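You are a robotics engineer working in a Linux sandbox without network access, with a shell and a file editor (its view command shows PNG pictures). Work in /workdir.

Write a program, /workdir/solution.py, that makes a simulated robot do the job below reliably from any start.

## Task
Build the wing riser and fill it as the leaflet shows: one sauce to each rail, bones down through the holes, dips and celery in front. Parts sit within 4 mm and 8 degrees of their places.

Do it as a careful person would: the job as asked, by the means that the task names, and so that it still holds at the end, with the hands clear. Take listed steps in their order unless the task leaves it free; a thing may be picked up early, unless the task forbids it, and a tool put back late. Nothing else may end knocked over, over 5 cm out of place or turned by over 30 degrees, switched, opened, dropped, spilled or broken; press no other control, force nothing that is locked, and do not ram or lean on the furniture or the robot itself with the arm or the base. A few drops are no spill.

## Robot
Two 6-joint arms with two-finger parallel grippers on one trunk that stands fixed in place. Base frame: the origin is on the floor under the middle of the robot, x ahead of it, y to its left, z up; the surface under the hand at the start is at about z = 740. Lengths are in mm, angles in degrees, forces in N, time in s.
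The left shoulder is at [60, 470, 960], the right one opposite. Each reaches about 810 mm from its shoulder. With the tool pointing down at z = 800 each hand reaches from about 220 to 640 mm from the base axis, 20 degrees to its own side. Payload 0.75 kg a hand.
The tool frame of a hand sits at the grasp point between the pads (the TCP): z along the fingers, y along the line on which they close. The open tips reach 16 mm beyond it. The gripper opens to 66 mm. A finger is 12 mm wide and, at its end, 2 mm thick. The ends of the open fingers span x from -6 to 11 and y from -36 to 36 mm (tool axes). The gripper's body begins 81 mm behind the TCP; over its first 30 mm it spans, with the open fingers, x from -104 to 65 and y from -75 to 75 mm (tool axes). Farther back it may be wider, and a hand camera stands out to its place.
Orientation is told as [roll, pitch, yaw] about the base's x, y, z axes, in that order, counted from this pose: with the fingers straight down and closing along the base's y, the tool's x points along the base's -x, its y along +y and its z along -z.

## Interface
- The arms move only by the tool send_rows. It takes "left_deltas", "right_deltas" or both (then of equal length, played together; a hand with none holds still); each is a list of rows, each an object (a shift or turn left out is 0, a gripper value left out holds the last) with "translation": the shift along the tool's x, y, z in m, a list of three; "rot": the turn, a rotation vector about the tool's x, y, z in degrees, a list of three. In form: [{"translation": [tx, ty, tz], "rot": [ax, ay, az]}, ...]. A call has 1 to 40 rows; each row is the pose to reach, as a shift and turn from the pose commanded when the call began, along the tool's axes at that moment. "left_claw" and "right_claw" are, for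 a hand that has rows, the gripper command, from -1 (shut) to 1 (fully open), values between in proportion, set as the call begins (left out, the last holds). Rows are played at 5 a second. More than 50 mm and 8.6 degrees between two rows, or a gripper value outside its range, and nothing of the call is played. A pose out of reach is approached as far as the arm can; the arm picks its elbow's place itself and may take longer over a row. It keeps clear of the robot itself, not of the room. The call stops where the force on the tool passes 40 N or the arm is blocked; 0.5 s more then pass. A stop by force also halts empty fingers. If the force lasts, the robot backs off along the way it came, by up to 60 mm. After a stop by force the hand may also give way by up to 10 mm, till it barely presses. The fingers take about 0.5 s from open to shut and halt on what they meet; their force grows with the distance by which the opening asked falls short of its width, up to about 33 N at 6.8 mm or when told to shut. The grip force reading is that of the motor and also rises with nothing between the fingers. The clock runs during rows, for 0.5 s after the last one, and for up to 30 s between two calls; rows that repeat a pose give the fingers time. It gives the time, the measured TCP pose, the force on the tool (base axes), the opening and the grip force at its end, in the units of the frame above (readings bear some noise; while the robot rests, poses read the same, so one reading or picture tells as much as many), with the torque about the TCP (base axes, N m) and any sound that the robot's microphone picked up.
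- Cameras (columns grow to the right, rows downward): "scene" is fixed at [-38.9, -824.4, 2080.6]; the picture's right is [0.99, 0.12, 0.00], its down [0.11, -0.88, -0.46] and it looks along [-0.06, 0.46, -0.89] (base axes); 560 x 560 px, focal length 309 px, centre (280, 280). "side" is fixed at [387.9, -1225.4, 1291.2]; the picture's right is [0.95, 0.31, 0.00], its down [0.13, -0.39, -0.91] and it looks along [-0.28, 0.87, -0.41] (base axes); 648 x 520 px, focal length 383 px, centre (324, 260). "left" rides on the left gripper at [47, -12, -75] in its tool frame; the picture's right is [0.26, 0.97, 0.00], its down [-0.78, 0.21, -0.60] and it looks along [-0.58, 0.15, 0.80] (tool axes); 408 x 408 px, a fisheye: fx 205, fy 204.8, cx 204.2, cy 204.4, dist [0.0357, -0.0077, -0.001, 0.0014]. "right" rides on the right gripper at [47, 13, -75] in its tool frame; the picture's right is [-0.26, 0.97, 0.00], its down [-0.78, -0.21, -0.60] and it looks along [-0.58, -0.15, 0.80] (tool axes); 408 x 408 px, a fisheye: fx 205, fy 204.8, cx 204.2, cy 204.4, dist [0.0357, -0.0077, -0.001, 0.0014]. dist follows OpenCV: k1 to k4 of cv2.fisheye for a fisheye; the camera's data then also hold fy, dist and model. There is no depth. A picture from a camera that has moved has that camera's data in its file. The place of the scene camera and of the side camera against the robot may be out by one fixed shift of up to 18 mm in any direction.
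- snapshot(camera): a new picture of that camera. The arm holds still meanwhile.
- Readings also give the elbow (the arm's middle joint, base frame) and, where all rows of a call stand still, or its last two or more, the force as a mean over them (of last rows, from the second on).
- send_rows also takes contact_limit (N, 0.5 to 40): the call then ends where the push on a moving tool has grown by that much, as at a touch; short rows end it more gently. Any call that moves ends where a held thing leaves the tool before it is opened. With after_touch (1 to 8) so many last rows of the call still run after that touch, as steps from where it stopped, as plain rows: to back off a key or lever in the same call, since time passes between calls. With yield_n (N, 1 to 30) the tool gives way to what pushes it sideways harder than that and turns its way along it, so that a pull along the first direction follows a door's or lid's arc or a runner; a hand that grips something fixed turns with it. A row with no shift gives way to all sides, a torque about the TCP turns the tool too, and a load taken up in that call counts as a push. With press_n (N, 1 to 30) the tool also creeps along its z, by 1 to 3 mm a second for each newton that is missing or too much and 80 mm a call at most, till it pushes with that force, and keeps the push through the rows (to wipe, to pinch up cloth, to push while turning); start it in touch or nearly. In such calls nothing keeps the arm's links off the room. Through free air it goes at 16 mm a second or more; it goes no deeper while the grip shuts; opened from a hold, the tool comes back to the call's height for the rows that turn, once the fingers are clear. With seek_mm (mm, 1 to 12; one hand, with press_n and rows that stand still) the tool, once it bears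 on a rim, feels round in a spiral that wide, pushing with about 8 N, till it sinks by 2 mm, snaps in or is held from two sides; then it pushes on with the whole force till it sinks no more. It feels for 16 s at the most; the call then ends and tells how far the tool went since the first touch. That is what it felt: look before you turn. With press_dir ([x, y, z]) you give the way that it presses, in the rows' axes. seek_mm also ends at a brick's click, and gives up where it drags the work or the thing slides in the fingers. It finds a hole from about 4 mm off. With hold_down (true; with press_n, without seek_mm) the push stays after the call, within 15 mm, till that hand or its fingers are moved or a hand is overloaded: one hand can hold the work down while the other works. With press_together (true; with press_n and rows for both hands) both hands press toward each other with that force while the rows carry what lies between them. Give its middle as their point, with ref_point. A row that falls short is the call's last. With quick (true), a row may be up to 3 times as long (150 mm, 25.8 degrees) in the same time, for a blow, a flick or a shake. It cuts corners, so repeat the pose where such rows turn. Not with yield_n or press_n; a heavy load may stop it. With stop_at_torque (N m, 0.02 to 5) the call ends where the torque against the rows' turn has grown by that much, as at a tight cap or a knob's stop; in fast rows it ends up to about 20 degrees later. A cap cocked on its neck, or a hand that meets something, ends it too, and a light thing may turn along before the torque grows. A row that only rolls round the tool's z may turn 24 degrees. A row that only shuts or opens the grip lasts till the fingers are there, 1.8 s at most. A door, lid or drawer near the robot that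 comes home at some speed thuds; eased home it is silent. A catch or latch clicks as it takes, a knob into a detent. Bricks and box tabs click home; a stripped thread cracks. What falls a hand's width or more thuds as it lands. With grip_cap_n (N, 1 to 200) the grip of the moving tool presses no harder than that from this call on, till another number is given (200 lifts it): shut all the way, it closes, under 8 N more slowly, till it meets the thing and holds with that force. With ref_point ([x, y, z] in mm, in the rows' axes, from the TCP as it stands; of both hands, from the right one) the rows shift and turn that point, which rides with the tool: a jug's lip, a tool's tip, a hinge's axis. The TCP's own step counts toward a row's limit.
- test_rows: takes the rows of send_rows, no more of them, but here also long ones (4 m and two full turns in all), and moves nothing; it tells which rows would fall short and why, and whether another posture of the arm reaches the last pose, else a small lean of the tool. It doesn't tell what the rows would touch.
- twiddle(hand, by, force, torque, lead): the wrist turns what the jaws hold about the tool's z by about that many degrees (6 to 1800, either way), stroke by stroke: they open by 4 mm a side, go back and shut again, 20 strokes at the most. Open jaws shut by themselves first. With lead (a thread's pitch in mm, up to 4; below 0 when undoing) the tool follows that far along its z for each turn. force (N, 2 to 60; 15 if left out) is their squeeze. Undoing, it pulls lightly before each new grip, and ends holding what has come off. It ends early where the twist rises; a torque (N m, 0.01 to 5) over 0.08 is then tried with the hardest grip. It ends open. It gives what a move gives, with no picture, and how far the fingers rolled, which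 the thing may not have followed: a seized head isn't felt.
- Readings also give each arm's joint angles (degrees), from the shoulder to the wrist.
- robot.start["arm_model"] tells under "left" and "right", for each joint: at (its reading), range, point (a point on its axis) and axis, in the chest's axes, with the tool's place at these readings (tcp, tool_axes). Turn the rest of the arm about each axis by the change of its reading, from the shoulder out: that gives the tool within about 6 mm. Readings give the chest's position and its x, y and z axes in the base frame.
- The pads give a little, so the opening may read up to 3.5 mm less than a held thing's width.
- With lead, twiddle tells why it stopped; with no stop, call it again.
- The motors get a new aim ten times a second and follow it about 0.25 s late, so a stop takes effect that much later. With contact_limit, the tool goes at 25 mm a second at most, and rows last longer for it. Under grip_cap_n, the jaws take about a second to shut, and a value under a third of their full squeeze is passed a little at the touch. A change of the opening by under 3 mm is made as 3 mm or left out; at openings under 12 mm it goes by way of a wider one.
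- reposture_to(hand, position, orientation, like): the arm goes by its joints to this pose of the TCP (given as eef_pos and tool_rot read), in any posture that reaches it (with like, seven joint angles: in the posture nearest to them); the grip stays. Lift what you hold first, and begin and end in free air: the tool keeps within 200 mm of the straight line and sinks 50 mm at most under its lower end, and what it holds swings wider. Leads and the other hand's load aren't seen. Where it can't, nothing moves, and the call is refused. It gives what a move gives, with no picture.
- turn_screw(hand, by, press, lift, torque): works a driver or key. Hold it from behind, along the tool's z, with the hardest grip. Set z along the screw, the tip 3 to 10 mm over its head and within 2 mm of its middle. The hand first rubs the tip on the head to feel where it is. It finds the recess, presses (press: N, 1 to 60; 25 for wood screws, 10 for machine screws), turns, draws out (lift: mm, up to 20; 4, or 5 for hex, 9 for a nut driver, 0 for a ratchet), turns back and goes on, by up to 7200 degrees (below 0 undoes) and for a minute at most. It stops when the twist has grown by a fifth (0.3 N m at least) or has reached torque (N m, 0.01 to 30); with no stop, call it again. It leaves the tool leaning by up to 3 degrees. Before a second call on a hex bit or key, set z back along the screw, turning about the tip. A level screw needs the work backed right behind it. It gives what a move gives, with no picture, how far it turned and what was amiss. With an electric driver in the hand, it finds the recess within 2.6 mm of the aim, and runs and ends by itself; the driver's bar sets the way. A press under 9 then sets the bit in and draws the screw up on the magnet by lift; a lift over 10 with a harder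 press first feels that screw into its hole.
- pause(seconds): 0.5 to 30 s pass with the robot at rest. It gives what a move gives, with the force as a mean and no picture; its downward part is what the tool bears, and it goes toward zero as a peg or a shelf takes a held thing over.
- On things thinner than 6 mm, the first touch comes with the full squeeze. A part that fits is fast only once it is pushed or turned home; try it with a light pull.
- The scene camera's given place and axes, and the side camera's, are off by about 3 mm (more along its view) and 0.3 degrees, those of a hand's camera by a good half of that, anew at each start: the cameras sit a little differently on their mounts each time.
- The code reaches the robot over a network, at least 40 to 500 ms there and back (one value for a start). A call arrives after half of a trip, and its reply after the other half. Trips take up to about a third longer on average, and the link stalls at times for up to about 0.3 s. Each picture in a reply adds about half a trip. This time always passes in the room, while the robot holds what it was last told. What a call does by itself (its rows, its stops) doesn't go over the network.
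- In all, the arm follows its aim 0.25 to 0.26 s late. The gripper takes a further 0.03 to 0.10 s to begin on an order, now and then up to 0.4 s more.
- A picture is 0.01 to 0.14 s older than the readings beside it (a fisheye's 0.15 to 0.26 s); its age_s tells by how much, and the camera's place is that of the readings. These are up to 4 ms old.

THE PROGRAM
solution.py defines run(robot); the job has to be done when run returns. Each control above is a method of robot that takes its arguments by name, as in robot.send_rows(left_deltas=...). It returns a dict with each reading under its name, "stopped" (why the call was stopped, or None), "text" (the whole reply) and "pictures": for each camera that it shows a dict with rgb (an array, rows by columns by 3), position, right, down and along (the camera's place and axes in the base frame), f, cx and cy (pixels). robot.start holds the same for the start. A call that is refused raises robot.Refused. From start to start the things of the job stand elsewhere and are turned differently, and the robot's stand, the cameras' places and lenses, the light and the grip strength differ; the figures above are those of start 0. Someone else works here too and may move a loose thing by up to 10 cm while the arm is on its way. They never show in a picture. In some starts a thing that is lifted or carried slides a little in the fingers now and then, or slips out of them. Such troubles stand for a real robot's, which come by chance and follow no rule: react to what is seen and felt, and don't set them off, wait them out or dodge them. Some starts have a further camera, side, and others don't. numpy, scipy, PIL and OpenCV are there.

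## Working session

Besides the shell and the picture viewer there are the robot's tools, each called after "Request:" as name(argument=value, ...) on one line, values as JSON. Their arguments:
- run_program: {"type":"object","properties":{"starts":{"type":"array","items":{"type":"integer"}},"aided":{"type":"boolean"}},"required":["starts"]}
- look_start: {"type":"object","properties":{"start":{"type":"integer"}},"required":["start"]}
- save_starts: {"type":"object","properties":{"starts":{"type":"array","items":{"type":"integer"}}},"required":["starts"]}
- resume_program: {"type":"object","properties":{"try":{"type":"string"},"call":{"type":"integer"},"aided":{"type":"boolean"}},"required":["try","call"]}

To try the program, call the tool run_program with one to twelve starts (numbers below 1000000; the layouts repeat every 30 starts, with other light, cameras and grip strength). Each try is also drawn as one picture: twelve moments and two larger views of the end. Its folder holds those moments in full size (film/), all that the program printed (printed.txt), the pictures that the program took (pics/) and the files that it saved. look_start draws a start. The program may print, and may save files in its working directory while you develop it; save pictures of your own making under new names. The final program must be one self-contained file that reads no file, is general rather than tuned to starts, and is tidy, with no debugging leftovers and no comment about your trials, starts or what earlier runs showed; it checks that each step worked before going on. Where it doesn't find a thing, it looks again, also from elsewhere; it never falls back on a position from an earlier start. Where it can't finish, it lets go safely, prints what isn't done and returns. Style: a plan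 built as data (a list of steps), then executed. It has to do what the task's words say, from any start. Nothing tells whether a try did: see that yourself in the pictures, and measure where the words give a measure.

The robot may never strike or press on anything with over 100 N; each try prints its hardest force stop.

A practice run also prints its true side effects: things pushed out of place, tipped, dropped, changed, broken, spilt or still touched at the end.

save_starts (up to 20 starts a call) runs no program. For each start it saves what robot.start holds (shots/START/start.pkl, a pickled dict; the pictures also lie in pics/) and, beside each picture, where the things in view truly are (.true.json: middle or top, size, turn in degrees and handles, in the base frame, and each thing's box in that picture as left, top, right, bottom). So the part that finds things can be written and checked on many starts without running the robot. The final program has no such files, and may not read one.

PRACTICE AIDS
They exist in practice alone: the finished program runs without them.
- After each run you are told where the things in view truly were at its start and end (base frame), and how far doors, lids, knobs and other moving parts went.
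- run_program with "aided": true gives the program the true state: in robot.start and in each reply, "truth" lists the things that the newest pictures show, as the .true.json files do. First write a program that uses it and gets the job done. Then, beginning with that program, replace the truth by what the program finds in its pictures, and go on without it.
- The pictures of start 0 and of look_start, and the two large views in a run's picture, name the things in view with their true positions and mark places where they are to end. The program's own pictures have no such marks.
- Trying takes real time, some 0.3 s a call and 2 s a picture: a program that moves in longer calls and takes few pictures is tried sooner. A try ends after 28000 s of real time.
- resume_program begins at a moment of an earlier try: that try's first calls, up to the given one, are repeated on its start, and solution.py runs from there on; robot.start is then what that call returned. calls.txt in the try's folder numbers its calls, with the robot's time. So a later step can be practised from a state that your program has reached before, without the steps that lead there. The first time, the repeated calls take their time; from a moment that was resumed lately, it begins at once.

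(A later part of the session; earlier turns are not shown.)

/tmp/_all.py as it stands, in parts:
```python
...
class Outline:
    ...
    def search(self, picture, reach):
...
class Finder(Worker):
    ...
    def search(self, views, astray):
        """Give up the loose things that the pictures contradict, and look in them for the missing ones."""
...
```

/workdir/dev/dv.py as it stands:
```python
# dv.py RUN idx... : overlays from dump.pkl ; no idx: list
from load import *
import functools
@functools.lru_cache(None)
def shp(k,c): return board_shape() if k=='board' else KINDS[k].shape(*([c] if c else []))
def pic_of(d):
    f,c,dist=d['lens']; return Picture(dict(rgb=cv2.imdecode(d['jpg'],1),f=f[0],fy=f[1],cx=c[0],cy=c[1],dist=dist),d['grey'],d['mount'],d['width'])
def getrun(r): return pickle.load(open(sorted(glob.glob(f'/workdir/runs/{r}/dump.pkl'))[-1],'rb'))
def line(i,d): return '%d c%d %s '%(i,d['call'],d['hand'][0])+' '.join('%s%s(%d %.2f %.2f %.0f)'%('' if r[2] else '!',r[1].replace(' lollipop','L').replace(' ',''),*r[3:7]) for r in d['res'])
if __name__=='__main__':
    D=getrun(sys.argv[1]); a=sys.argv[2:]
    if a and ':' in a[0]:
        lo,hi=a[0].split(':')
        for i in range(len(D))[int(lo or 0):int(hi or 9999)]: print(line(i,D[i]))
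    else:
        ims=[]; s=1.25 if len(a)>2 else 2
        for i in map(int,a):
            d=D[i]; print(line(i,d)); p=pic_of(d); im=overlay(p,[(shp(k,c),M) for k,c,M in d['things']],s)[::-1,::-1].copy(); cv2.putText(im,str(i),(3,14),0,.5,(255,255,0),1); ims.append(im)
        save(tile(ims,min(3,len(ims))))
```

```bash
cd /workdir; cat src/c_vision.py; grep -n "STEP 1[89]" -A45 runs/022_start102/log.txt | cut -c1-170 | head -70
```

```text
# ---------------------------------------------------------------- pictures

BODY_EDGE = unit([-0.19, 0, -1])


def ramp(value, zero, one):
    return np.clip((value - zero) / (one - zero), 0, 1)


def grey_point(rgb):
    """A camera's colour cast, taken from the grey room."""
    smooth = cv2.GaussianBlur(rgb, (0, 0), 1).astype(np.float32)
    grey = smooth[(rgb.max(2) < 235) & (rgb.min(2) > 80)]
    return np.median(grey / grey[:, 1:2], axis=0)


def colour_cues(rgb, grey):
    """For each of CUES a map of how surely a pixel is that material, and one of whether it may be, in shade or glare."""
    smooth = cv2.GaussianBlur(rgb.astype(np.float32), (0, 0), 0.8)
    burnt = ramp(smooth.min(2, keepdims=True), 235, 252)
    f = np.log(smooth / (grey + (1 - grey) * burnt) + 6).astype(np.float32)
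    u, v = f[..., 0] - f[..., 1], f[..., 1] - f[..., 2]
    hue, strength, level = np.arctan2(v, u) / RAD, np.hypot(u, v), f.mean(2)

    def band(value, a, b, c, d):
        return ramp(value, a, b) * ramp(value, d, c)

    sure = {
        "walnut": band(hue, 5, 20, 43, 50) * band(strength, 0.04, 0.1, 0.52, 0.62) * ramp(level, 2.8, 3.3),
        "wood": band(hue, 40, 47, 92, 102) * band(strength, 0.1, 0.18, 0.7, 0.85),
        "light": level * 2,
        "yellow": band(hue, 60, 68, 95, 105) * ramp(strength, 0.35, 0.55),
        "brown": band(hue, -20, 0, 30, 40) * band(strength, 0.1, 0.2, 0.6, 0.75),
        "red": band(hue, -15, -3, 28, 36) * ramp(strength, 0.4, 0.62),
        "bone": band(hue, 36, 48, 92, 108) * band(strength, 0.06, 0.14, 0.4, 0.55) * ramp(level, 3.9, 4.4),
        "green": band(hue, 92, 101, 150, 170) * ramp(strength, 0.1, 0.22),
        "pale": band(hue, 55, 72, 115, 135) * band(strength, 0.02, 0.06, 0.18, 0.25) * ramp(level, 4.3, 4.7),
    }
    possible = {
        "yellow": band(hue, 48, 58, 100, 112) * ramp(strength, 0.12, 0.28),
        "brown": np.maximum(band(hue, -35, -15, 42, 54) * band(strength, 0.03, 0.09, 0.7, 0.85), ramp(level, 4.1, 3.7)),
        "red": band(hue, -20, -8, 32, 42) * ramp(strength, 0.22, 0.4),
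        "bone": band(hue, 28, 40, 100, 115) * band(strength, 0.03, 0.09, 0.64, 0.78),
        "green": band(hue, 78, 90, 155, 175) * ramp(strength, 0.06, 0.15),
        "pale": ramp(strength, 0.34, 0.25) * ramp(level, 4.2, 4.6),
    }
    return [np.stack([maps.get(name, 0 * level) for name in CUES]).astype(np.float32) for maps in (sure, possible)]


class Picture:
    """A hand camera's picture, with its fisheye lens and a mask for the hand's own fingers."""

    def __init__(self, data, grey, mount, width):
        self.rgb = data["rgb"]
        self.focal = np.array([data["f"], data.get("fy", data["f"])])
        self.centre = np.array([data["cx"], data["cy"]])
        self.dist = np.asarray(data["dist"], float)
        self.colour = cv2.GaussianBlur(self.rgb.astype(np.float32), (0, 0), 0.6)
        self.cues, self.hints = colour_cues(self.rgb, grey)
        self.clear = self.clear_of_hand(inverse(mount), width)

    def project(self, points):
        off = np.hypot(points[..., 0], points[..., 1]) + 1e-9
        theta = np.minimum(np.arctan2(off, points[..., 2]), 1.7)
        bent = theta * np.polyval([*self.dist[::-1], 1], theta ** 2)
        return points[..., :2] * (bent / off)[..., None] * self.focal + self.centre

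    def rays(self, pixels):
        flat = (np.asarray(pixels, float) - self.centre) / self.focal
        theta = bent = np.linalg.norm(flat, axis=-1, keepdims=True) + 1e-9
        for _ in range(5):
            theta = bent / np.polyval([*self.dist[::-1], 1], theta ** 2)
        return np.concatenate([flat / bent * np.sin(theta), np.cos(theta)], -1)

    def clear_of_hand(self, to_camera, width):
        mask = np.zeros(self.rgb.shape[:2], np.uint8)
        cv2.circle(mask, tuple(np.round(self.centre).astype(int).tolist()), int(1.13 * self.focal[0]), 1, -1)
        for side, depths in itertools.product((-1, 1), [(17, 0, -16, -33), (-33, -41, -53, -81)]):
            finger = (finger_surface(depths, 8) + Y * width / 2) * [1, side, 1]
            pixels = np.round(self.project(apply(to_camera, finger))).astype(np.int32)
            cv2.fillConvexPoly(mask, cv2.convexHull(pixels), 0)
        rows, columns = np.indices(mask.shape)
        mask[self.rays(np.dstack([columns, rows])) @ (to_camera[:3, :3] @ BODY_EDGE) > 0] = 0
        mask[[0, -1]] = mask[:, [0, -1]] = 0
        return cv2.erode(mask, np.ones((5, 5), np.uint8)).astype(np.float32)


def lookup(image, pixels):
    """The image's values at an array of pixels, 0 outside it."""
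    flat = np.asarray(pixels, np.float32)
    return cv2.remap(image, flat if flat.ndim == 3 else flat[None], None, cv2.INTER_LINEAR)[slice(None) if flat.ndim == 3 else 0]


def hidden(points, eye, bodies):
    """Which points lie behind one of the bodies, each a shape and its pose."""
    out = np.zeros(len(points), bool)
    for shape, where in bodies:
        back = inverse(where)
        start = apply(back, eye)
        way = apply(back, points) - start
        reach = 1 - 1.0 / np.linalg.norm(way, axis=1)
        nearest = np.clip(((shape.middle - start) * way).sum(1) / (way * way).sum(1), 0, 1)
        near = np.flatnonzero(np.linalg.norm(start + way * nearest[:, None] - shape.middle, axis=1) < shape.radius)
        if not len(near):
            continue
        for centre, half, form in zip(shape.centres, shape.halves, shape.forms):
            scale = half * {BALL: 0.92, DRUM: [0.92, 0.92, 1], BOX: 1}[form] - 0.3
            o, d = (start - centre) / scale, way[near] / scale + 1e-12
            a, b = (-1 - o) / d, (1 - o) / d
            enter, leave = np.minimum(a, b).max(1), np.maximum(a, b).min(1)
            if form != BOX:
                o, d = (o, d) if form == BALL else (o[:2], d[:, :2])
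                middle = -(d @ o) / (d * d).sum(1)
                chord = np.sqrt(np.maximum(middle ** 2 - (o @ o - 1) / (d * d).sum(1), 0))
                enter, leave = np.maximum(enter, middle - chord), np.minimum(leave, middle + chord)
            out[near] |= (enter < leave) & (enter < reach[near]) & (leave > 0)
    return out


Match = namedtuple("Match", "twist information seen edges inside misfit")
NO_MATCH = Match(None, None, 0, 0.0, 0.0, 0.0)
SPREAD = np.random.default_rng(0).standard_normal((400, 6))


class Outline:
    """The visible edge samples of a shape at one pose, and the edges that the picture has near them."""

    def __init__(self, picture, shape, in_camera, others, covariance):
        eye = inverse(in_camera)[:3, 3]
        index, outward = shape.outline(eye)
        pixels = picture.project(apply(in_camera, shape.points[index]))
        kept = np.unique(np.round(pixels / 3.5), axis=0, return_index=True)[1]
        kept = kept[lookup(picture.clear, pixels[kept]) > 0.99] if len(kept) else kept
        kept = kept[~hidden(apply(in_camera, shape.points[index[kept]]), np.zeros(3), others + [(shape, in_camera)] * (not shape.hollow))]
        self.count = len(kept)
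        if self.count < 6:
            return
        index, outward = index[kept], outward[kept]
        points = shape.points[index]
        along = np.cross(outward, unit(eye - points))
        self.pixels = picture.project(apply(in_camera, points))
        tangent = unit(picture.project(apply(in_camera, points + 0.05 * along)) - self.pixels)
        self.normal = tangent[:, ::-1] * [1, -1]
        gain = ((picture.project(apply(in_camera, points + 0.05 * outward)) - self.pixels) * self.normal).sum(1) / 0.05
        self.normal *= np.sign(gain)[:, None]
        self.gain = np.abs(gain)
        self.slope = np.c_[np.cross(points, outward) * RAD, outward] * self.gain[:, None]
        self.spread = np.sqrt(np.einsum("ij,jk,ik->i", self.slope, covariance, self.slope))
        self.cue, self.index = shape.cue[index], index
        self.search(picture, int(np.clip(3 * np.percentile(self.spread, 80) + 3, 4, 45)))

    def search(self, picture, reach):
        steps = np.arange(-reach - 3, reach + 4)
        across = self.pixels[:, None] + self.normal[:, None] * steps[:, None]
        sideways = self.normal[:, None, ::-1] * [1, -1]
        colour = sum(lookup(picture.colour, across + k * sideways) for k in (-1, 0, 1)) / 3
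        cues = np.zeros((2, *across.shape[:2]), np.float32)
        for k in np.unique(self.cue):
            cues[:, self.cue == k] = [lookup(maps[k], across[self.cue == k]) for maps in (picture.cues, picture.hints)]
        clear = lookup(picture.clear, across) > 0.99
        change = np.linalg.norm(colour[:, 2:] - colour[:, :-2], axis=2)
        before, here, after = change[:, 1:-3], change[:, 2:-2], change[:, 3:-1]
        inner, outer = (cues[..., :-6] + cues[..., 1:-5]) / 2, (cues[..., 6:] + cues[..., 5:-1]) / 2
        peak = (here >= before) & (here > after) & clear[:, 1:-5] & clear[:, 5:-1]
        fitting = np.maximum(ramp(inner - outer, 0.12, 0.5).max(0), 0.7 * inner[1] * ramp(here, 6, 26))
        self.strength = peak * ramp(here, 4, 16) * np.where(self.cue[:, None] == CUES.index("any"), 0.8, fitting)
        self.offset = steps[3:-3] + np.clip((before - after) / (2 * (before - 2 * here + after) - 1e-6), -0.5, 0.5)
        self.inner, self.outer, self.reach = inner.max(0), outer.max(0), reach

    def scores(self, shifts, blur):
        """How well the edges agree with each row of predicted shifts."""
        soft = np.zeros_like(self.strength)
        size = int(2.5 * blur) + 1
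        padded = np.pad(self.strength, ((0, 0), (size, size)))
        for k in range(-size, size + 1):
            soft = np.maximum(soft, padded[:, size + k:padded.shape[1] - size + k] * np.exp(-0.5 * (k / blur) ** 2))
        column = np.clip(np.round(shifts).astype(int) + self.reach, 0, 2 * self.reach)
        return soft[np.arange(self.count), column].sum(-1)

    def refine(self, twist, prior, stiffness, noise, widths):
        """Robust least squares against a prior twist; gives the twist, its information and each sample's share."""
        rows = np.arange(self.count)
        for width in widths:
            shift = self.slope @ twist
            share = self.strength / (1 + ((self.offset - shift[:, None]) / (width * noise[:, None])) ** 2) ** 2
            best = share.argmax(1)
            share, target = share[rows, best], self.offset[rows, best]
            weighted = self.slope * (share / (max(width / 2, 1) * noise) ** 2)[:, None]
            information = weighted.T @ self.slope
            twist = np.linalg.solve(information + stiffness, weighted.T @ target + stiffness @ prior)
        return twist, information, share


def match(picture, shape, in_camera, others, covariance):
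    """Fit a shape to a picture; the covariance and the twist found are in the shape's frame."""
    stiffness = np.linalg.inv(covariance)
    total, spread = np.zeros(6), covariance
    for _ in range(4):
        outline = Outline(picture, shape, in_camera @ small_pose(total), others, spread)
        if outline.count < 6:
            return NO_MATCH
        noise = np.hypot(0.6, shape.roughness * outline.gain)
        width = np.percentile(outline.spread, 70)
        starts = [np.zeros(6)]
        if width > 1.5:
            tries = SPREAD @ np.linalg.cholesky(spread).T
            score = outline.scores(tries @ outline.slope.T, max(1.2, width / 3)) - (SPREAD ** 2).sum(1)
            starts += list(tries[np.argsort(-score)[:4]])
        widths = np.geomspace(max(width, 3), 2, 8)
        fits = [outline.refine(start, -total, stiffness, noise, widths) for start in starts]
        step, information, share = max(fits, key=lambda f: f[2].sum() - 0.5 * (total + f[0]) @ stiffness @ (total + f[0]))
        total = twist_of(small_pose(total) @ small_pose(step))
        shift = outline.slope @ step
        if np.abs(shift).max() < 2.5:
            break
        spread = 6 * np.linalg.inv(information + 5 * stiffness)
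    at = np.arange(outline.count), np.clip(np.round(shift).astype(int) + outline.reach, 0, 2 * outline.reach)
    coloured, fits = ~np.isin(outline.cue, [CUES.index("light"), CUES.index("any")]), share > 0.25
    telling = fits | ~coloured | (np.minimum(outline.inner[at], outline.outer[at]) < 0.6)
    return Match(total, information, int(telling.sum()), fits.sum() / max(telling.sum(), 1),
                 np.where(coloured, outline.inner[at], 1)[coloured | fits].mean() if coloured.any() else 1.0, total @ stiffness @ total)


303:#60 c1243 p482 t1596 cpu198 STEP 18 celery None
304-  c1243 p482 t1596 pick r cost 4.8 lean 36 at [-16.1   0.   16.7] w18.0
305-    c1256 p485 t1618 took w17.3 f6.0 local [ 0.  -0.1 -0.  -1.  -0.   0.3]
306-  #61 c1258 p486 t1619 over cost 3.5 at [33.9 -0.  15. ]
307-    c1273 p490 t1642 took w17.3 f5.3 local [-0.  -0.5  0.  -1.2 -0.  -0.3]
308-    c1273 p490 t1642 let go at w17.3
309-  #62 c1279 p492 t1650 put l cost 1.2 tilt 0
310-    c1291 p496 t1675 over w off [ 0.2 -0.3 13.5] rot [-1.2 -5.6 -0.1] w17.3 F[-1.  3.  2.]
311-    c1294 p498 t1677 over w off [-0.2 -1.1 10.8] rot [ 0.2 -0.6 -0.1] w17.3 F[-2.  2.  1.]
312-    c1297 p500 t1679 DOWN w off [ 1.5 -1.2  3.7] rot [-0.  0. -0.] w17.3 F[-3.  3.  5.]
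313-    c1303 p502 t1688 free off [ 1.7 -2.   1.6] rot [-0.3 -0.1  0.2] w28.4 F[ 1. -2. -2.]
314:#63 c1303 p502 t1688 cpu210 STEP 19 celery None
315-  c1303 p502 t1688 pick r cost 1.8 lean 37 at [ 1.9 -0.  16.7] w18.0
316-    c1317 p505 t1710 took w17.6 f5.7 local [-0.  -0.5  0.  -2.1 -0.   0.1]
317-  #64 c1319 p506 t1712 put r cost 0.1 tilt 0
318-    c1332 p510 t1736 over w off [ 0.1 -0.7 12.1] rot [-0.5  0.8  0.4] w17.3 F[-3. -5.  2.]
319-    c1335 p512 t1738 hold seen 1 of 2
320-    c1335 p512 t1738 DOWN w off [1.4 2.6 4.1] rot [ 0.2 -0.   0.2] w17.3 F[-0. -2.  1.]
321-    c1342 p514 t1748 free off [ 1.7  3.5 -0.4] rot [-1.6  1.9  0.2] w28.4 F[ 3.  4. -2.]
322-  #65 c1342 p514 t1748 TROUBLE the celery doesn't sit in its place
323-    c1355 p517 t1764 caught up yellow lollipop
324-  #66 c1358 p518 t1767 searched 0s [('celery', [-3.0, 1.0, -1.0, 484.0, -49.0, 754.0])] missing []
325:#67 c1360 p518 t1770 cpu219 STEP 19 celery None
326-  #68 c1360 p518 t1770 TROUBLE no hand can bring the celery to its place
327-  #69 c1372 p522 t1796 searched 0s [('celery', [-1.0, 0.0, -2.0, 484.0, -48.0, 754.0])] missing []
328:#70 c1374 p522 t1799 cpu236 STEP 19 celery None
329-  #71 c1374 p522 t1799 TROUBLE no hand can bring the celery to its place
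330-    c1383 p525 t1822 caught up yellow lollipop
331-  #72 c1386 p526 t1825 searched 0s [('celery', [-1.0, 0.0, -2.0, 483.0, -49.0, 754.0])] missing []
332:#73 c1388 p526 t1828 cpu253 STEP 19 celery None
333-  #74 c1388 p526 t1828 TROUBLE no hand can bring the celery to its place
334-  #75 c1400 p530 t1854 searched 0s [('celery', [-1.0, 0.0, -1.0, 484.0, -48.0, 754.0])] missing []
335:#76 c1402 p530 t1858 cpu270 STEP 19 celery None
336-  #77 c1402 p530 t1858 TROUBLE no hand can bring the celery to its place
337-  #78 c1414 p534 t1883 searched 0s [('celery', [-13.0, 1.0, -2.0, 482.0, -50.0, 756.0])] missing []
338:#79 c1416 p534 t1886 cpu287 STEP 19 celery None
339-  #80 c1416 p534 t1886 TROUBLE no hand can bring the celery to its place
340-  #81 c1428 p538 t1909 searched 0s [('celery', [-1.0, 0.0, -2.0, 484.0, -48.0, 754.0])] missing []
341:#82 c1430 p538 t1912 cpu301 STEP 19 celery None
342-  #83 c1430 p538 t1912 TROUBLE no hand can bring the celery to its place
343-  #84 c1442 p542 t1937 searched 0s [('celery', [-1.0, 0.0, -1.0, 485.0, -48.0, 754.0])] missing []
344:#85 c1444 p542 t1941 cpu317 STEP 19 celery None
```

```bash
cd /workdir/dev; python3 dv.py 022_start102 508 510 511 512 513 517 | cut -c1-260; cat ../runs/022_start102/printed.txt | tail -5
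```

```text
508 c1331 r rail(51 0.71 1.00 4) board(96 0.56 0.85 27) celery(36 0.78 1.00 0) side(15 1.00 1.00 5) !rail(0 0.00 0.00 0) !rail(0 0.00 0.00 0) pan(34 0.91 1.00 1) redL(26 0.65 0.69 1)
510 c1334 r rail(38 0.76 1.00 1) board(94 0.59 0.91 14) celery(34 0.94 1.00 0) side(15 0.87 1.00 2) !rail(0 0.00 0.00 0) !rail(0 0.00 0.00 0) pan(35 0.91 1.00 0) redL(24 0.71 0.70 0)
511 c1335 l rail(27 0.63 0.92 0) board(92 0.67 0.62 0) !celery(10 0.80 0.99 0) rail(29 0.72 0.74 0) !rail(13 0.15 0.49 0) pan(22 1.00 1.00 0) !redL(0 0.00 0.00 0) !brownL(0 0.00 0.00 0)
512 c1338 r rail(74 0.80 0.96 3) board(153 0.63 0.73 12) celery(56 1.00 1.00 11) !rail(6 0.67 0.86 0) side(18 0.83 0.99 2) !rail(0 0.00 0.00 0) pan(39 1.00 1.00 0) redL(35 0.86 0.79 0)
513 c1339 l rail(25 0.60 0.94 0) !board(113 0.57 0.54 0) celery(22 0.95 1.00 0) rail(29 0.72 0.74 0) !rail(13 0.23 0.44 0) pan(22 1.00 1.00 0) !redL(0 0.00 0.00 0) !brownL(0 0.00 0.00 0)
517 c1358 r board(191 0.75 0.85 1) !pan(7 0.57 1.00 0) rail(15 0.93 0.95 1) rail(18 1.00 1.00 0) rail(25 0.84 1.00 0) side(26 0.96 1.00 1) redcup(24 0.92 0.98 1) greencup(32 0.88 0.97 0) palecup(35 0.71 1.00 0) yellowL(27 1.00 1.00 1) !yellowL(5 0.60 1.00 0) !
Stopped: no hand can bring the celery to its place.
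Not done: celery.
c1444 p542 t1941 cpu332 ['8:the fingers miss the yellow lollipop', '8:the fingers miss the yellow lollipop', '8:the fingers miss the yellow lollipop', '8:the yellow lollipop is not where it was', "8:the yellow lollipop can't be lined up", "19:the celery doesn't sit in its place", '19:no hand can bring the celery to its place', '19:no hand can bring the celery to its place']
```

View /tmp/v.png

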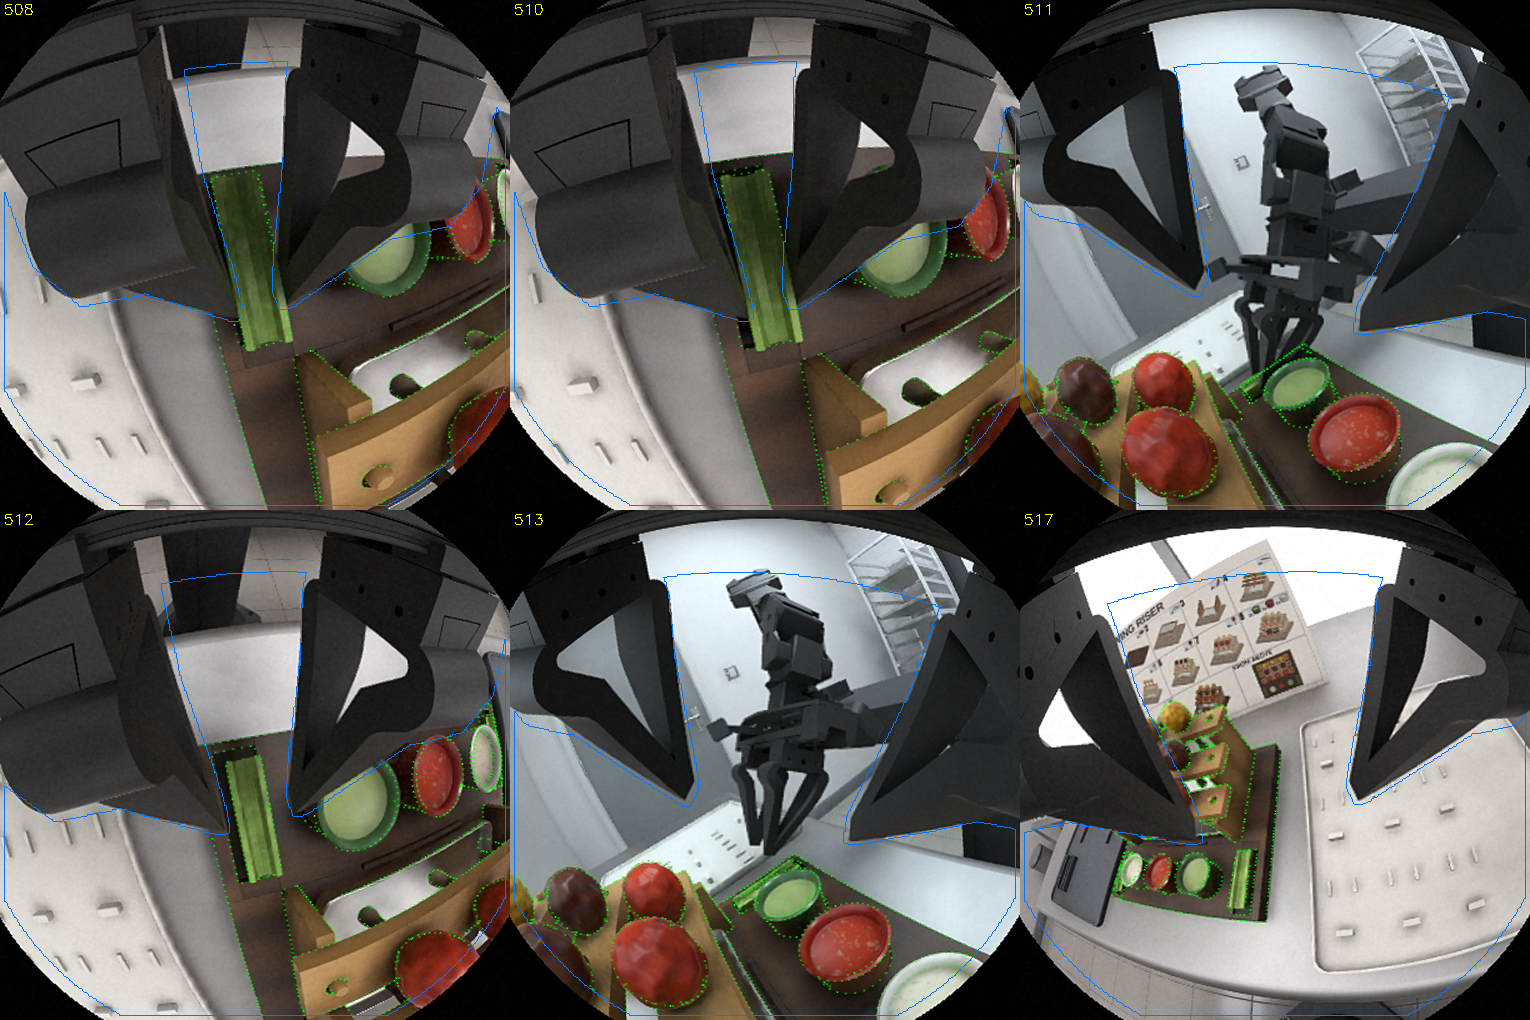

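```bash
cd /workdir; cat > /tmp/st.py <<'E'
import re,glob,sys,numpy as np
kind=sys.argv[1]; runs=sys.argv[2:]
def vec(s): return np.array(s.split(),float)
rows=[]
for r in runs:
  for f in sorted(glob.glob(f'/workdir/runs/{r}*/log.txt')):
    k=None; cur=[]
    for l in open(f):
        m=re.search(r'STEP (\d+) (\w+)',l)
        if m: k=m.group(2); st=m.group(1)
        if k!=kind: continue
        if ' put ' in l: cur=[]; head=l.split('put')[1].strip()
        m=re.search(r'(over|DOWN|FELT|free)( w)? off \[(.*?)\] rot \[(.*?)\] w[\d.]+ F\[(.*?)\]',l)
        if m:
            cur.append((m.group(1),vec(m.group(3)),vec(m.group(4)),vec(m.group(5))))
            if m.group(1)=='free':
                ov=[c for c in cur if c[0]=='over'][-1]; dn=cur[-2]
                print(f.split('/')[-2][:3],f.split('/')[-2][9:].ljust(4),st,head.ljust(18),'n%d'%len(cur),'over',ov[1],'down',dn[1],'dF',dn[3]-ov[3],'free',cur[-1][1],cur[-1][2].round())
E
python3 /tmp/st.py celery 021 022 | cut -c1-190
```

```text
021 61   18 r cost 1.8 tilt 6  n4 over [ 1.1  0.1 10.2] down [-0.  -0.4  0.8] dF [-3. -4.  1.] free [ 0.5 -0.5 -1.7] [6. 0. 0.]
021 61   19 r cost 2.1 tilt 12 n5 over [ 0.1  1.1 11. ] down [ 0.2 -1.4  1.2] dF [ 1.  1. -1.] free [ 0.5  0.2 -4.3] [13. -2.  0.]
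021 64   18 l cost 2.1 tilt 12 n4 over [-0.9 -0.5  9.7] down [ 1.5 -0.6  3.5] dF [ 3. -2.  0.] free [ 1.8  0.4 -5.5] [-13.   2.   0.]
021 64   19 r cost 2.6 tilt 18 n5 over [-0.2  0.8  9.9] down [-0.7  0.1  1.9] dF [ 3.  2. -1.] free [-3.2 -0.1 -8.4] [11.  0.  1.]
021 65   18 r cost 3.0 tilt 18 n3 over [ 0.7 -1.  13. ] down [1.9 2.2 4.7] dF [2. 6. 0.] free [ 1.8 -0.8 -9. ] [-14.   0.  -0.]
021 65   19 r cost 1.0 tilt 6  n3 over [-0.6  0.7 12.8] down [-0.   0.   0.7] dF [ 1. -1.  1.] free [ 0.4 -0.7 -2.2] [2. 1. 1.]
021 83   18 r cost 1.6 tilt 12 n4 over [ 0.5  0.8 13. ] down [ 0.8 -0.5  1.1] dF [ 1. -3.  0.] free [ 0.6 -0.1 -5.1] [-23.   0.   0.]
022 101  19 r cost 0.1 tilt 0  n6 over [-0.1  0.1 13.5] down [ 0.2 -1.5  3.9] dF [-2. -3.  3.] free [-0.3 -1.8  1. ] [-1.  0.  0.]
022 102  18 l cost 1.2 tilt 0  n4 over [-0.2 -1.1 10.8] down [ 1.5 -1.2  3.7] dF [-1.  1.  4.] free [ 1.7 -2.   1.6] [-0. -0.  0.]
022 102  19 r cost 0.1 tilt 0  n3 over [ 0.1 -0.7 12.1] down [1.4 2.6 4.1] dF [ 3.  3. -1.] free [ 1.7  3.5 -0.4] [-2.  2.  0.]
022 108  18 r cost 2.1 tilt 12 n4 over [ 0.2 -0.6 10. ] down [ 0.1 -0.2 -2.5] dF [ 0. -1.  0.] free [-0.1  0.5 -4.7] [14. -2.  0.]
022 108  19 r cost 2.2 tilt 12 n3 over [-0.2  0.7 13.3] down [-1.4 -1.5 -1. ] dF [-4. -1.  0.] free [-1.6  0.4 -4.1] [-13.   0.   0.]
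022 112  18 r cost 1.3 tilt 12 n4 over [ 0.9  0.7 10.5] down [ 0.  -0.1  0.7] dF [-1. -2.  0.] free [ 1.7 -2.7 -7.7] [-8. -1. -0.]
022 112  19 r cost 0.5 tilt 0  n3 over [ 0.2 -0.5 13.1] down [1.3 1.9 1.7] dF [1. 0. 1.] free [ 1.  -0.4  0.2] [ 0. -2.  2.]
022 115  18 l cost 0.1 tilt 0  n7 over [-0.1  0.4 11.5] down [ 0.6 -0.3  2.5] dF [0. 0. 0.] free [-0.3 -0.2 -0.4] [ 0. -0. -1.]
022 90   18 l cost 2.8 tilt 18 n6 over [ 0.5 -0.1 11. ] down [-0.2  0.1  0.8] dF [-1. -1.  0.] free [ 0.3  0.9 -9.3] [-19.   3.  -1.]
022 91   18 r cost 1.1 tilt 6  n5 over [ 0.4 -0.1 11.7] down [-1.1 -0.2  0.2] dF [-1. -3.  1.] free [-1.4 -0.7 -1.7] [-6.  0. -2.]
022 91   19 r cost 2.2 tilt 12 n4 over [-0.8 -0.7  9. ] down [-0.6 -1.2  0.1] dF [-2. -2.  2.] free [-0.   1.5 -4.1] [-13.   1.  -0.]
022 94   18 l cost 2.0 tilt 12 n4 over [-0.2 -0.   7.9] down [1.  0.  4.8] dF [ 6. -1. -2.] free [-1.3  0.1 -5. ] [-12.   0.   0.]
022 94   19 r cost 2.2 tilt 18 n10 over [-0.2  1.3 11.6] down [-0.4 -2.  -1.9] dF [-2. -4.  0.] free [ 0.8 -0.  -7.7] [-21.  -2.  -0.]
```

```bash
cd /workdir; cat /tmp/j.py; cat src/f_planner.py | sed -n 1,175p
```

```text
import sys; sys.path.insert(0,'/workdir/dev')
from load import *
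D=pickle.load(open(f'/workdir/runs/{sys.argv[1]}/dump.pkl','rb')); h=sys.argv[2]
last=None
for i in range(int(sys.argv[3]),int(sys.argv[4])):
    d=D[i]
    if d['hand']==h: print(i,d['call'],d['joints'][h], '' if last is None else d['joints'][h]-last); last=d['joints'][h]
S=pickle.load(open(f'/workdir/runs/{sys.argv[1]}/states.pkl','rb'))
for k in map(int,sys.argv[5:]): print(k,S[k]['bias'][h])
# ---------------------------------------------------------------- reach and clearance

BACK_OFF = 45.0
REST = np.array([0, -5, 95, 0, 70, 0.0])
MEETING_PLACES = np.array([(x, y, z) for x in (380, 440) for y in (0, -70, 70) for z in (930, 1000)], float)


def pressure(value, easy, limit, slack=0.0):
    """0 up to the easy value, rising to 1 at the limit, infinite beyond it and its slack."""
    share = (value - easy) / (limit - easy)
    return np.where(share <= 1 + slack, np.maximum(share, 0) ** 2, np.inf)


def strain(world, hand, tools, slack=0.0):
    """How hard the arm finds these tool poses; it is least exact when nearly stretched."""
    true = solve(hand, inverse(world.stand(hand)) @ tools)
    q = true - world.errors[hand][OFFSET]
    least = np.minimum(q, true)
    return 6 * pressure(least[..., 2], 42, 25, slack) + sum(pressure(*bound, slack) for bound in [
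        (q[..., 1], 60, 68.5), (q[..., 2], 140, 160), (least[..., 4], 28, 10), (q[..., 4], 105, 120),
        (np.abs(q[..., 3]), 120, 165), (np.abs(q[..., 5]), 140, 165)])


class Scene:
    """What a hand has to keep clear of: bodies, the counter, and the leaflet behind them."""

    def __init__(self, bodies, back=np.inf, floor=TABLE):
        self.bodies = [(shape, inverse(where), apply(where, shape.middle)) for shape, where in bodies]
        self.back, self.floor = back, floor

    def clearance(self, points, enough=20.0):
        least = min(enough, points[:, 2].min() - self.floor, (self.back + 0.2 * (points[:, 2] - TABLE) - points[:, 0]).min())
        low, high = points.min(0), points.max(0)
        for shape, back, middle in self.bodies:
            if np.linalg.norm(middle - np.clip(middle, low, high)) < shape.radius + least:
                local = apply(back, points)
                room = max(least, 0)
                near = local[((local > shape.low - room) & (local < shape.high + room)).all(1)]
                if len(near):
                    least = min(least, shape.distance(near).min())
        return least

    def crowding(self, tools, opening, slack):
        """The cost of having the hand at all of these poses; its body needs more room than its fingers."""
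        points = hand_points(opening)
        body = points[:, 2] < -35
        fingers = pressure(self.clearance(np.vstack([apply(tool, points[~body]) for tool in tools]), 5), 5, 0.5, 3 * slack)
        if np.isinf(fingers):
            return np.inf
        return fingers + 2 * pressure(self.clearance(np.vstack([apply(tool, points[body]) for tool in tools]), 14), 14, 4, slack)


def backed(tool, by=BACK_OFF):
    return tool @ pose(-Z * by)


class Site:
    """The ways for a hand to hold a part at one pose, and to rise from there with it.

    Reach is judged for all ways at once, clearance only for those that come into question.
    A grip that the hand has already is given some slack; one like those that have missed costs more.
    """

    def __init__(self, world, hand, thing, where, rise, scene, tilts=(), held=False):
        self.hand, self.rise, self.slack = hand, rise, 0.2 * held
        self.grips = [held_grip(thing)] if held else KINDS[thing.kind].grips
        leaning = [(shifted(turned(turn, tilt, thing.shape.middle), Z * 2 * share * KINDS[thing.kind].drop), share)
                   for turn in symmetries(thing.kind) for tilt in (0 * Z, *tilts) for share in [np.abs(tilt).max() / np.max([1, *np.ravel(tilts)])]]
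        self.turns, extra = map(np.array, zip(*leaning))
        self.tools = where @ self.turns[:, None] @ np.array([grip.pose for grip in self.grips])
        self.costs = np.maximum.reduce([strain(world, hand, tools, self.slack) for tools in
                                        (self.tools, pose(Z * rise) @ self.tools, backed(self.tools))]) + 2 * extra[:, None]
        self.costs[(self.tools[..., 2, :3] @ BODY_OUTLINE.T).min(-1) + self.tools[..., 2, 3] < scene.floor + 4] = np.inf
        for missed in thing.misses:
            self.costs += 3 * np.exp(-np.square((self.tools - where @ missed)[..., :3, 2:] * [4, 0.04]).sum((-2, -1)))
        self.checked = np.zeros(self.costs.shape, bool)
        self.scene, self.own = scene, Scene([(thing.shape, np.eye(4))], floor=-np.inf)

    def settle(self, g):
        """Check the most promising way for grip g; tells whether it had been checked already."""
        turn = self.costs[:, g].argmin()
        if self.checked[turn, g]:
            return True
        self.checked[turn, g] = True
        tool, grip = self.tools[turn, g], self.grips[g]
        opening, steps = grip.opening, (0, BACK_OFF / 2, BACK_OFF)
        if not self.slack and self.own.clearance(np.vstack([apply(backed(grip.pose, by), hand_points(opening)) for by in steps]), 5) < 0.5:
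            self.costs[:, g] = np.inf
        else:
            self.costs[turn, g] += (self.scene.crowding([backed(tool, by) for by in steps] + [shifted(tool, Z * self.rise)], opening, self.slack)
                                    + pressure(self.scene.clearance(apply(tool, hand_points(grip.width)), 3), 3, 0.5, 4 * self.slack))
        return False

    def cost(self, g):
        while np.isfinite(self.costs[:, g].min()) and not self.settle(g):
            pass
        return self.costs[:, g].min() + self.grips[g].cost

    def turn(self, g):
        """The turn of the part, of those that leave it the same, that suits grip g best."""
        return self.turns[self.costs[:, g].argmin()]

    def grip(self, g):
        return self.grips[g]._replace(pose=self.turn(g) @ self.grips[g].pose)

    def totals(self):
        return self.costs.min(0) + [grip.cost / 2 for grip in self.grips]


class Hold(Site):
    """The one way in which a hand has a part already."""

    def __init__(self, thing):
        self.hand, self.grips, self.turns = thing.parent, [held_grip(thing)], np.eye(4)[None]
        self.costs, self.checked = np.zeros((1, 1)), np.ones((1, 1), bool)


class Midair(Site):
    """All the ways in which a hand could have a part, wherever it is."""

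    def __init__(self, hand, thing):
        self.hand, self.grips = hand, KINDS[thing.kind].grips
        self.costs, self.checked = np.zeros((1, len(self.grips))), np.ones((1, len(self.grips)), bool)


def choose_grip(*sites):
    """The cost and the index of the best grip that serves all these sites."""
    while True:
        totals = sum(site.totals() for site in sites)
        g = totals.argmin()
        if np.isinf(totals[g]) or all(site.settle(g) for site in sites):
            return totals[g], g


# ---------------------------------------------------------------- passing a part from hand to hand

def meeting(world, thing, tools, scene):
    """The cost and the part's pose at which both hands, given in the part's frame, meet most easily."""
    left, right = tools["left"], tools["right"]
    across, middle = unit(right[:3, 2] - left[:3, 2]), (left[:3, 3] + right[:3, 3]) / 2
    level = frame(across, [0.3, 0.5, 0.8])[:3, [0, 2, 1]].T * [[1], [1], [-1]]
    turns = [rot(Z * yaw) @ rot(Y * pitch) @ level for yaw in (0, -20, 20) for pitch in range(0, 360, 15)]
    poses = np.array([pose(place - turn @ middle, turn) for place in MEETING_PLACES for turn in turns])
    costs = sum(np.maximum(strain(world, hand, poses @ tool), strain(world, hand, poses @ backed(tool)))
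                + 0.2 * (poses @ tool)[:, 2, 2] for hand, tool in tools.items()) + (poses[:, 2, 3] - TABLE) / 1000
    for k in np.argsort(costs)[:12]:
        points = [apply(poses[k] @ t, hand_points(OPEN)) for tool in tools.values() for t in (tool, backed(tool))]
        if np.isfinite(costs[k]) and scene.clearance(np.vstack(points + [apply(poses[k], thing.shape.cloud)]), 25) >= 25:
            return costs[k], poses[k]
    return np.inf, None


def mutual_crowding(first, first_open, second, second_open):
    """The cost of two hands coming to and leaving their grips on the same part."""
    between = inverse(first) @ second
    points = np.vstack([apply(backed(between, by), hand_points(second_open)) for by in (0, 15, 30)]
                       + [apply(pose(Z * by) @ between, hand_points(second_open)) for by in (15, 30)])
    return float(pressure(hand_shape(round(first_open)).distance(points).min(), 14, 5))


def bodies_meet(between):
    """A quick look at which of these poses of one hand, in the other's frame, bring their bodies too near."""
    points = BODY_OUTLINE @ between[:, :3, :3].transpose(0, 2, 1) + between[:, None, :3, 3]
    return np.any([((points > np.array(low) - 4) & (points < np.array(high) + 4)).all(2).any(1) for low, high in HAND_BOXES], 0)


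def choose_handover(world, thing, source, target, scene):
    """The cost, the index of the giver's grip, the taker's grip, and where the part changes hands."""
    turns = symmetries(thing.kind)[::3 if KINDS[thing.kind].turns > 2 else 1]
    giving, taking = (np.array([grip.pose for grip in site.grips]) for site in (source, target))
    taking = turns[:, None] @ taking
    facing = np.einsum("gi,khi->gkh", giving[:, :3, 2], taking[..., :3, 2])
    apart = np.linalg.norm(giving[:, None, None, :3, 3] - taking[..., :3, 3], axis=-1)
    own = [site.totals() + [grip.cost / 2 for grip in site.grips] for site in (source, target)]
    pairs = 0.5 * pressure(facing, -0.7, 0.2) + 2 * pressure(apart, 55, 0)
```

```bash
cd /workdir; grep -n "STEP 1[89]" -A22 runs/022_start90/log.txt | cut -c1-170 | head -40; echo; grep -n "STEP 19" -A32 runs/022_start115/log.txt | cut -c1-170 | head -50
```

```text
240:#42 c998 p408 t1633 cpu153 STEP 18 celery None
241-  c998 p408 t1633 pick r cost 6.5 lean 32 at [ 6.4  0.  17.2] w18.0
242-    c1009 p411 t1654 took w17.2 f6.7 local [ 0.  -0.2  0.  -1.3 -0.  -0.2]
243-  #43 c1011 p412 t1656 over cost 6.4 at [-33.9   0.   15. ]
244-    c1026 p416 t1686 took w17.0 f6.4 local [-0.   0.3 -0.   0.8 -0.  -1. ]
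245-    c1026 p416 t1686 let go at w17.0
246-  #44 c1032 p418 t1695 put l cost 2.8 tilt 18
247-    c1044 p422 t1719 over w off [-0.9  0.3 12.9] rot [-0.2  0.1  0.1] w17.2 F[-2.  3.  2.]
248-    c1047 p424 t1722 DOWN w off [1.9 2.7 4. ] rot [-0.6 -1.   3.2] w17.2 F[-1.  2.  2.]
249-    c1053 p428 t1729 over w off [ 0.5 -1.3 12.7] rot [-0.6  0.  -0.2] w17.2 F[-2.  2.  2.]
250-    c1056 p430 t1733 over w off [ 0.5 -0.1 11. ] rot [-0.4 -0.2  0. ] w17.2 F[-1.  3.  2.]
251-    c1059 p432 t1736 DOWN w off [-0.2  0.1  0.8] rot [-0.7  0.3 -0.5] w17.2 F[-2.  2.  2.]
252-    c1066 p434 t1750 free off [ 0.3  0.9 -9.3] rot [-18.9   3.   -1.4] w28.2 F[ 1. -2. -2.]
253:#45 c1066 p434 t1750 cpu165 STEP 19 celery None
254-  #46 c1066 p434 t1750 TROUBLE no hand can bring the celery to its place
255-  #47 c1080 p438 t1774 searched 0s [('celery', [-1.0, 28.0, 176.0, 610.0, -373.0, 736.0])] missing []
256:#48 c1082 p438 t1778 cpu174 STEP 19 celery None
257-  #49 c1082 p438 t1778 TROUBLE no hand can bring the celery to its place
258-  #50 c1094 p442 t1804 searched 0s [('celery', [-2.0, 29.0, 174.0, 609.0, -374.0, 737.0])] missing []
259:#51 c1096 p442 t1807 cpu188 STEP 19 celery None
260-  #52 c1096 p442 t1807 TROUBLE no hand can bring the celery to its place
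261-  #53 c1108 p446 t1833 searched 0s [('celery', [-2.0, 31.0, 174.0, 608.0, -373.0, 739.0])] missing []
262:#54 c1110 p446 t1837 cpu203 STEP 19 celery None
263-  #55 c1110 p446 t1837 TROUBLE no hand can bring the celery to its place
264-  #56 c1122 p450 t1864 searched 0s [('celery', [-1.0, 33.0, 174.0, 609.0, -374.0, 739.0])] missing []
265:#57 c1124 p450 t1868 cpu219 STEP 19 celery None
266-  #58 c1124 p450 t1868 TROUBLE no hand can bring the celery to its place
267-  #59 c1136 p454 t1894 searched 0s [('celery', [-1.0, 35.0, 173.0, 609.0, -374.0, 739.0])] missing []
268:#60 c1138 p454 t1898 cpu235 STEP 19 celery None
269-  #61 c1138 p454 t1898 TROUBLE no hand can bring the celery to its place
270-  #62 c1150 p458 t1922 searched 0s [('celery', [-1.0, 37.0, 173.0, 609.0, -374.0, 739.0])] missing []
271:#63 c1152 p458 t1925 cpu248 STEP 19 celery None
272-  #64 c1152 p458 t1925 TROUBLE no hand can bring the celery to its place
273-  #65 c1164 p462 t1950 searched 0s [('celery', [-1.0, 37.0, 173.0, 609.0, -374.0, 739.0])] missing []
274:#66 c1166 p462 t1953 cpu261 STEP 19 celery None

289:#67 c1320 p515 t1839 cpu211 STEP 19 celery None
290-  c1320 p515 t1839 pick r cost 2.7 lean 36 at [-7.1  0.  16.7] w18.0
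291-    c1334 p518 t1863 took w17.4 f4.7 local [-0.   0.1  0.  -0.4  0.  -1.5]
292-  #68 c1336 p519 t1864 put r cost 0.5 tilt 0
293-    c1348 p523 t1887 over w off [-0.   3.1 15.7] rot [-0.1 -0.8  0.1] w17.4 F[-2. -2.  1.]
294-    c1351 p525 t1890 over w off [ 0.  -0.5  9.3] rot [0.3 0.9 0. ] w17.4 F[-2. -2.  2.]
295-    c1354 p527 t1892 DOWN w off [ 3.8 -0.5  4.9] rot [-0.2 -0.3 -0.1] w17.4 F[-4. -4.  6.]
296-    c1360 p531 t1898 over w off [-1.2 -1.9 10. ] rot [-0.4  0.1 -0.2] w17.4 F[-1. -1.  0.]
297-    c1363 p533 t1902 over w off [ 0.2 -0.9 10.2] rot [-0.1 -1.  -0.2] w17.4 F[-0. -0.  2.]
298-    c1366 p535 t1905 DOWN w off [-0.5 -0.7  5.4] rot [-0.3  0.2  0.2] w17.6 F[-3. -5. 12.]
299-  #69 c1374 p537 t1923 TROUBLE the celery is not where it was
300-    c1381 p538 t1935 caught up side
301-    c1381 p538 t1935 caught up red cup
302-    c1381 p538 t1935 caught up pale cup
303-    c1381 p538 t1935 caught up red lollipop
304-    c1384 p539 t1938 caught up red cup
305-    c1384 p539 t1938 caught up red lollipop
306-    c1384 p539 t1938 caught up red lollipop
307-    c1384 p539 t1938 caught up rail
308-    c1387 p540 t1942 caught up yellow lollipop
309-    c1387 p540 t1942 caught up red cup
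310-    c1387 p540 t1942 caught up side
311-    c1387 p540 t1942 caught up rail
312-    c1390 p541 t1945 caught up board
313-  #70 c1390 p541 t1945 searched 1s [('celery', [-2.0, -0.0, -2.0, 410.0, -93.0, 755.0])] missing []
314:#71 c1392 p541 t1950 cpu222 STEP 19 celery None
315-    c1395 p542 t1953 caught up side
316-    c1398 p543 t1956 caught up celery
317-    c1398 p543 t1956 caught up red lollipop
318-    c1403 p544 t1965 caught up red lollipop
319-    c1406 p545 t1968 caught up rail
320-    c1406 p545 t1968 caught up side
321-  c1408 p545 t1973 inspected rai v3 1.3 0.3 1; rai v3 0.5 0.4 1; rai v3 0.7 -0.0 1; sid v3 1.6 -0.7 1; sid v3 0.5 -0.8 1; cup v3 3.3 -1.2 5; cup v3 1.6 -2.2 0; lol v3
322-#72 c1408 p545 t1973 cpu225 STEP 18 cup green
323-  c1408 p545 t1973 pick r cost 0.2 lean 16 at [ 0.6  0.7 27.9] w48.8
324-    c1420 p548 t1992 took w46.2 f8.2 local [ 0.   0.2 -0.   0.8 -0.  -0.4]
325-  #73 c1422 p549 t1993 put r cost 0.0 tilt 0
326-    c1431 p553 t2008 over w off [-0.1 -1.4  9.9] rot [0.1 0.2 0. ] w46.2 F[0. 1. 1.]
327-    c1434 p555 t2012 over w off [0.1 0.4 9.6] rot [-0.1  0.  -0.1] w46.2 F[1. 1. 1.]
328-    c1437 p557 t2014 DOWN w off [-0.4 -0.9 -0.6] rot [ 0.6 -0.1  0.1] w46.2 F[-0. -1.  3.]
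329-    c1443 p559 t2025 free off [-0.3 -0.3 -0.4] rot [-0.6 -0.5  0.1] w61.0 F[ 2.  3. -2.]
330:#74 c1443 p559 t2025 cpu232 STEP 19 lollipop yellow
331-  c1443 p559 t2025 pick r cost 0.0 lean 46 at [-4.  -0.7  4.5] w34.6
332-    c1454 p562 t2042 took w32.8 f3.6 local [-0.   0.1  0.   0.3  0.  -0.3]
333-  #75 c1456 p563 t2044 put r cost 0.0 tilt 0
334-    c1465 p567 t2054 over w off [-0.7  0.4 49. ] rot [-0.2  1.   0.3] w32.5 F[-1. -1.  0.]
335-    c1468 p569 t2059 over w off [ 0.8  0.1 48.3] rot [-0.4  1.1 -0.2] w32.5 F[-1.  0.  2.]
336-    c1471 p571 t2061 DOWN w off [ 3.7 -0.6 44. ] rot [-0.3  2.  -0.3] w32.5 F[1. 2. 5.]
337-  STOP 1472 stopped in row 6 (right hand): the held thing left the tool; the commanded pose is now the measured one
338-  #76 c1473 p571 t2065 TROUBLE the right arm was stopped: stopped in row 6 (right hand): the held thing left the tool; the commanded pose is now the measured one
```

```bash
cd /workdir/dev; python3 dv.py 022_start90 0:460 | grep -i celery | sed -E 's/ !?(board|rail|side|pan|[a-z]+L|[a-z]+cup)\([^)]*\)//g' | cut -c1-120 | awk 'NR%3==0' | head -50; python3 dv.py 022_start90 408 410 436 | cut -c1-200
```

```text
15 c74 r celery(34 1.00 1.00 2) celery(38 0.63 1.00 0)
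342 c819 r celery(47 0.89 1.00 5)
366 c888 r !celery(0 0.00 0.00 0) !celery(0 0.00 0.00 0)
395 c963 r celery(43 1.00 1.00 2) celery(56 0.95 1.00 8)
408 c1003 r celery(56 0.64 0.98 0) celery(32 0.59 0.96 2)
411 c1011 r celery(37 0.89 1.00 1) celery(21 0.67 0.94 3)
414 c1022 l celery(27 0.89 0.92 1)
417 c1030 r celery(53 0.96 1.00 1)
420 c1043 l celery(15 0.93 1.00 0)
423 c1047 r celery(42 0.88 1.00 4)
426 c1052 l celery(15 0.80 0.99 1)
429 c1056 r celery(38 0.84 1.00 2)
432 c1062 l celery(26 0.88 1.00 0)
435 c1074 r celery(35 0.94 1.00 1)
438 c1085 r celery(40 0.70 1.00 0)
441 c1094 r celery(34 0.97 1.00 2)
444 c1105 r celery(35 0.97 1.00 3)
447 c1116 r celery(35 0.89 1.00 1)
450 c1127 r celery(42 0.71 1.00 1)
453 c1136 r celery(35 1.00 1.00 1)
456 c1147 r celery(33 1.00 1.00 3)
459 c1158 r celery(39 0.87 1.00 1)
408 c1003 r board(18 0.72 0.81 1) celery(56 0.64 0.98 0) celery(32 0.59 0.96 2)
410 c1007 r !board(0 0.00 0.00 0) celery(56 0.89 0.99 15) celery(25 1.00 1.00 3)
436 c1077 r celery(33 0.70 1.00 9)
```

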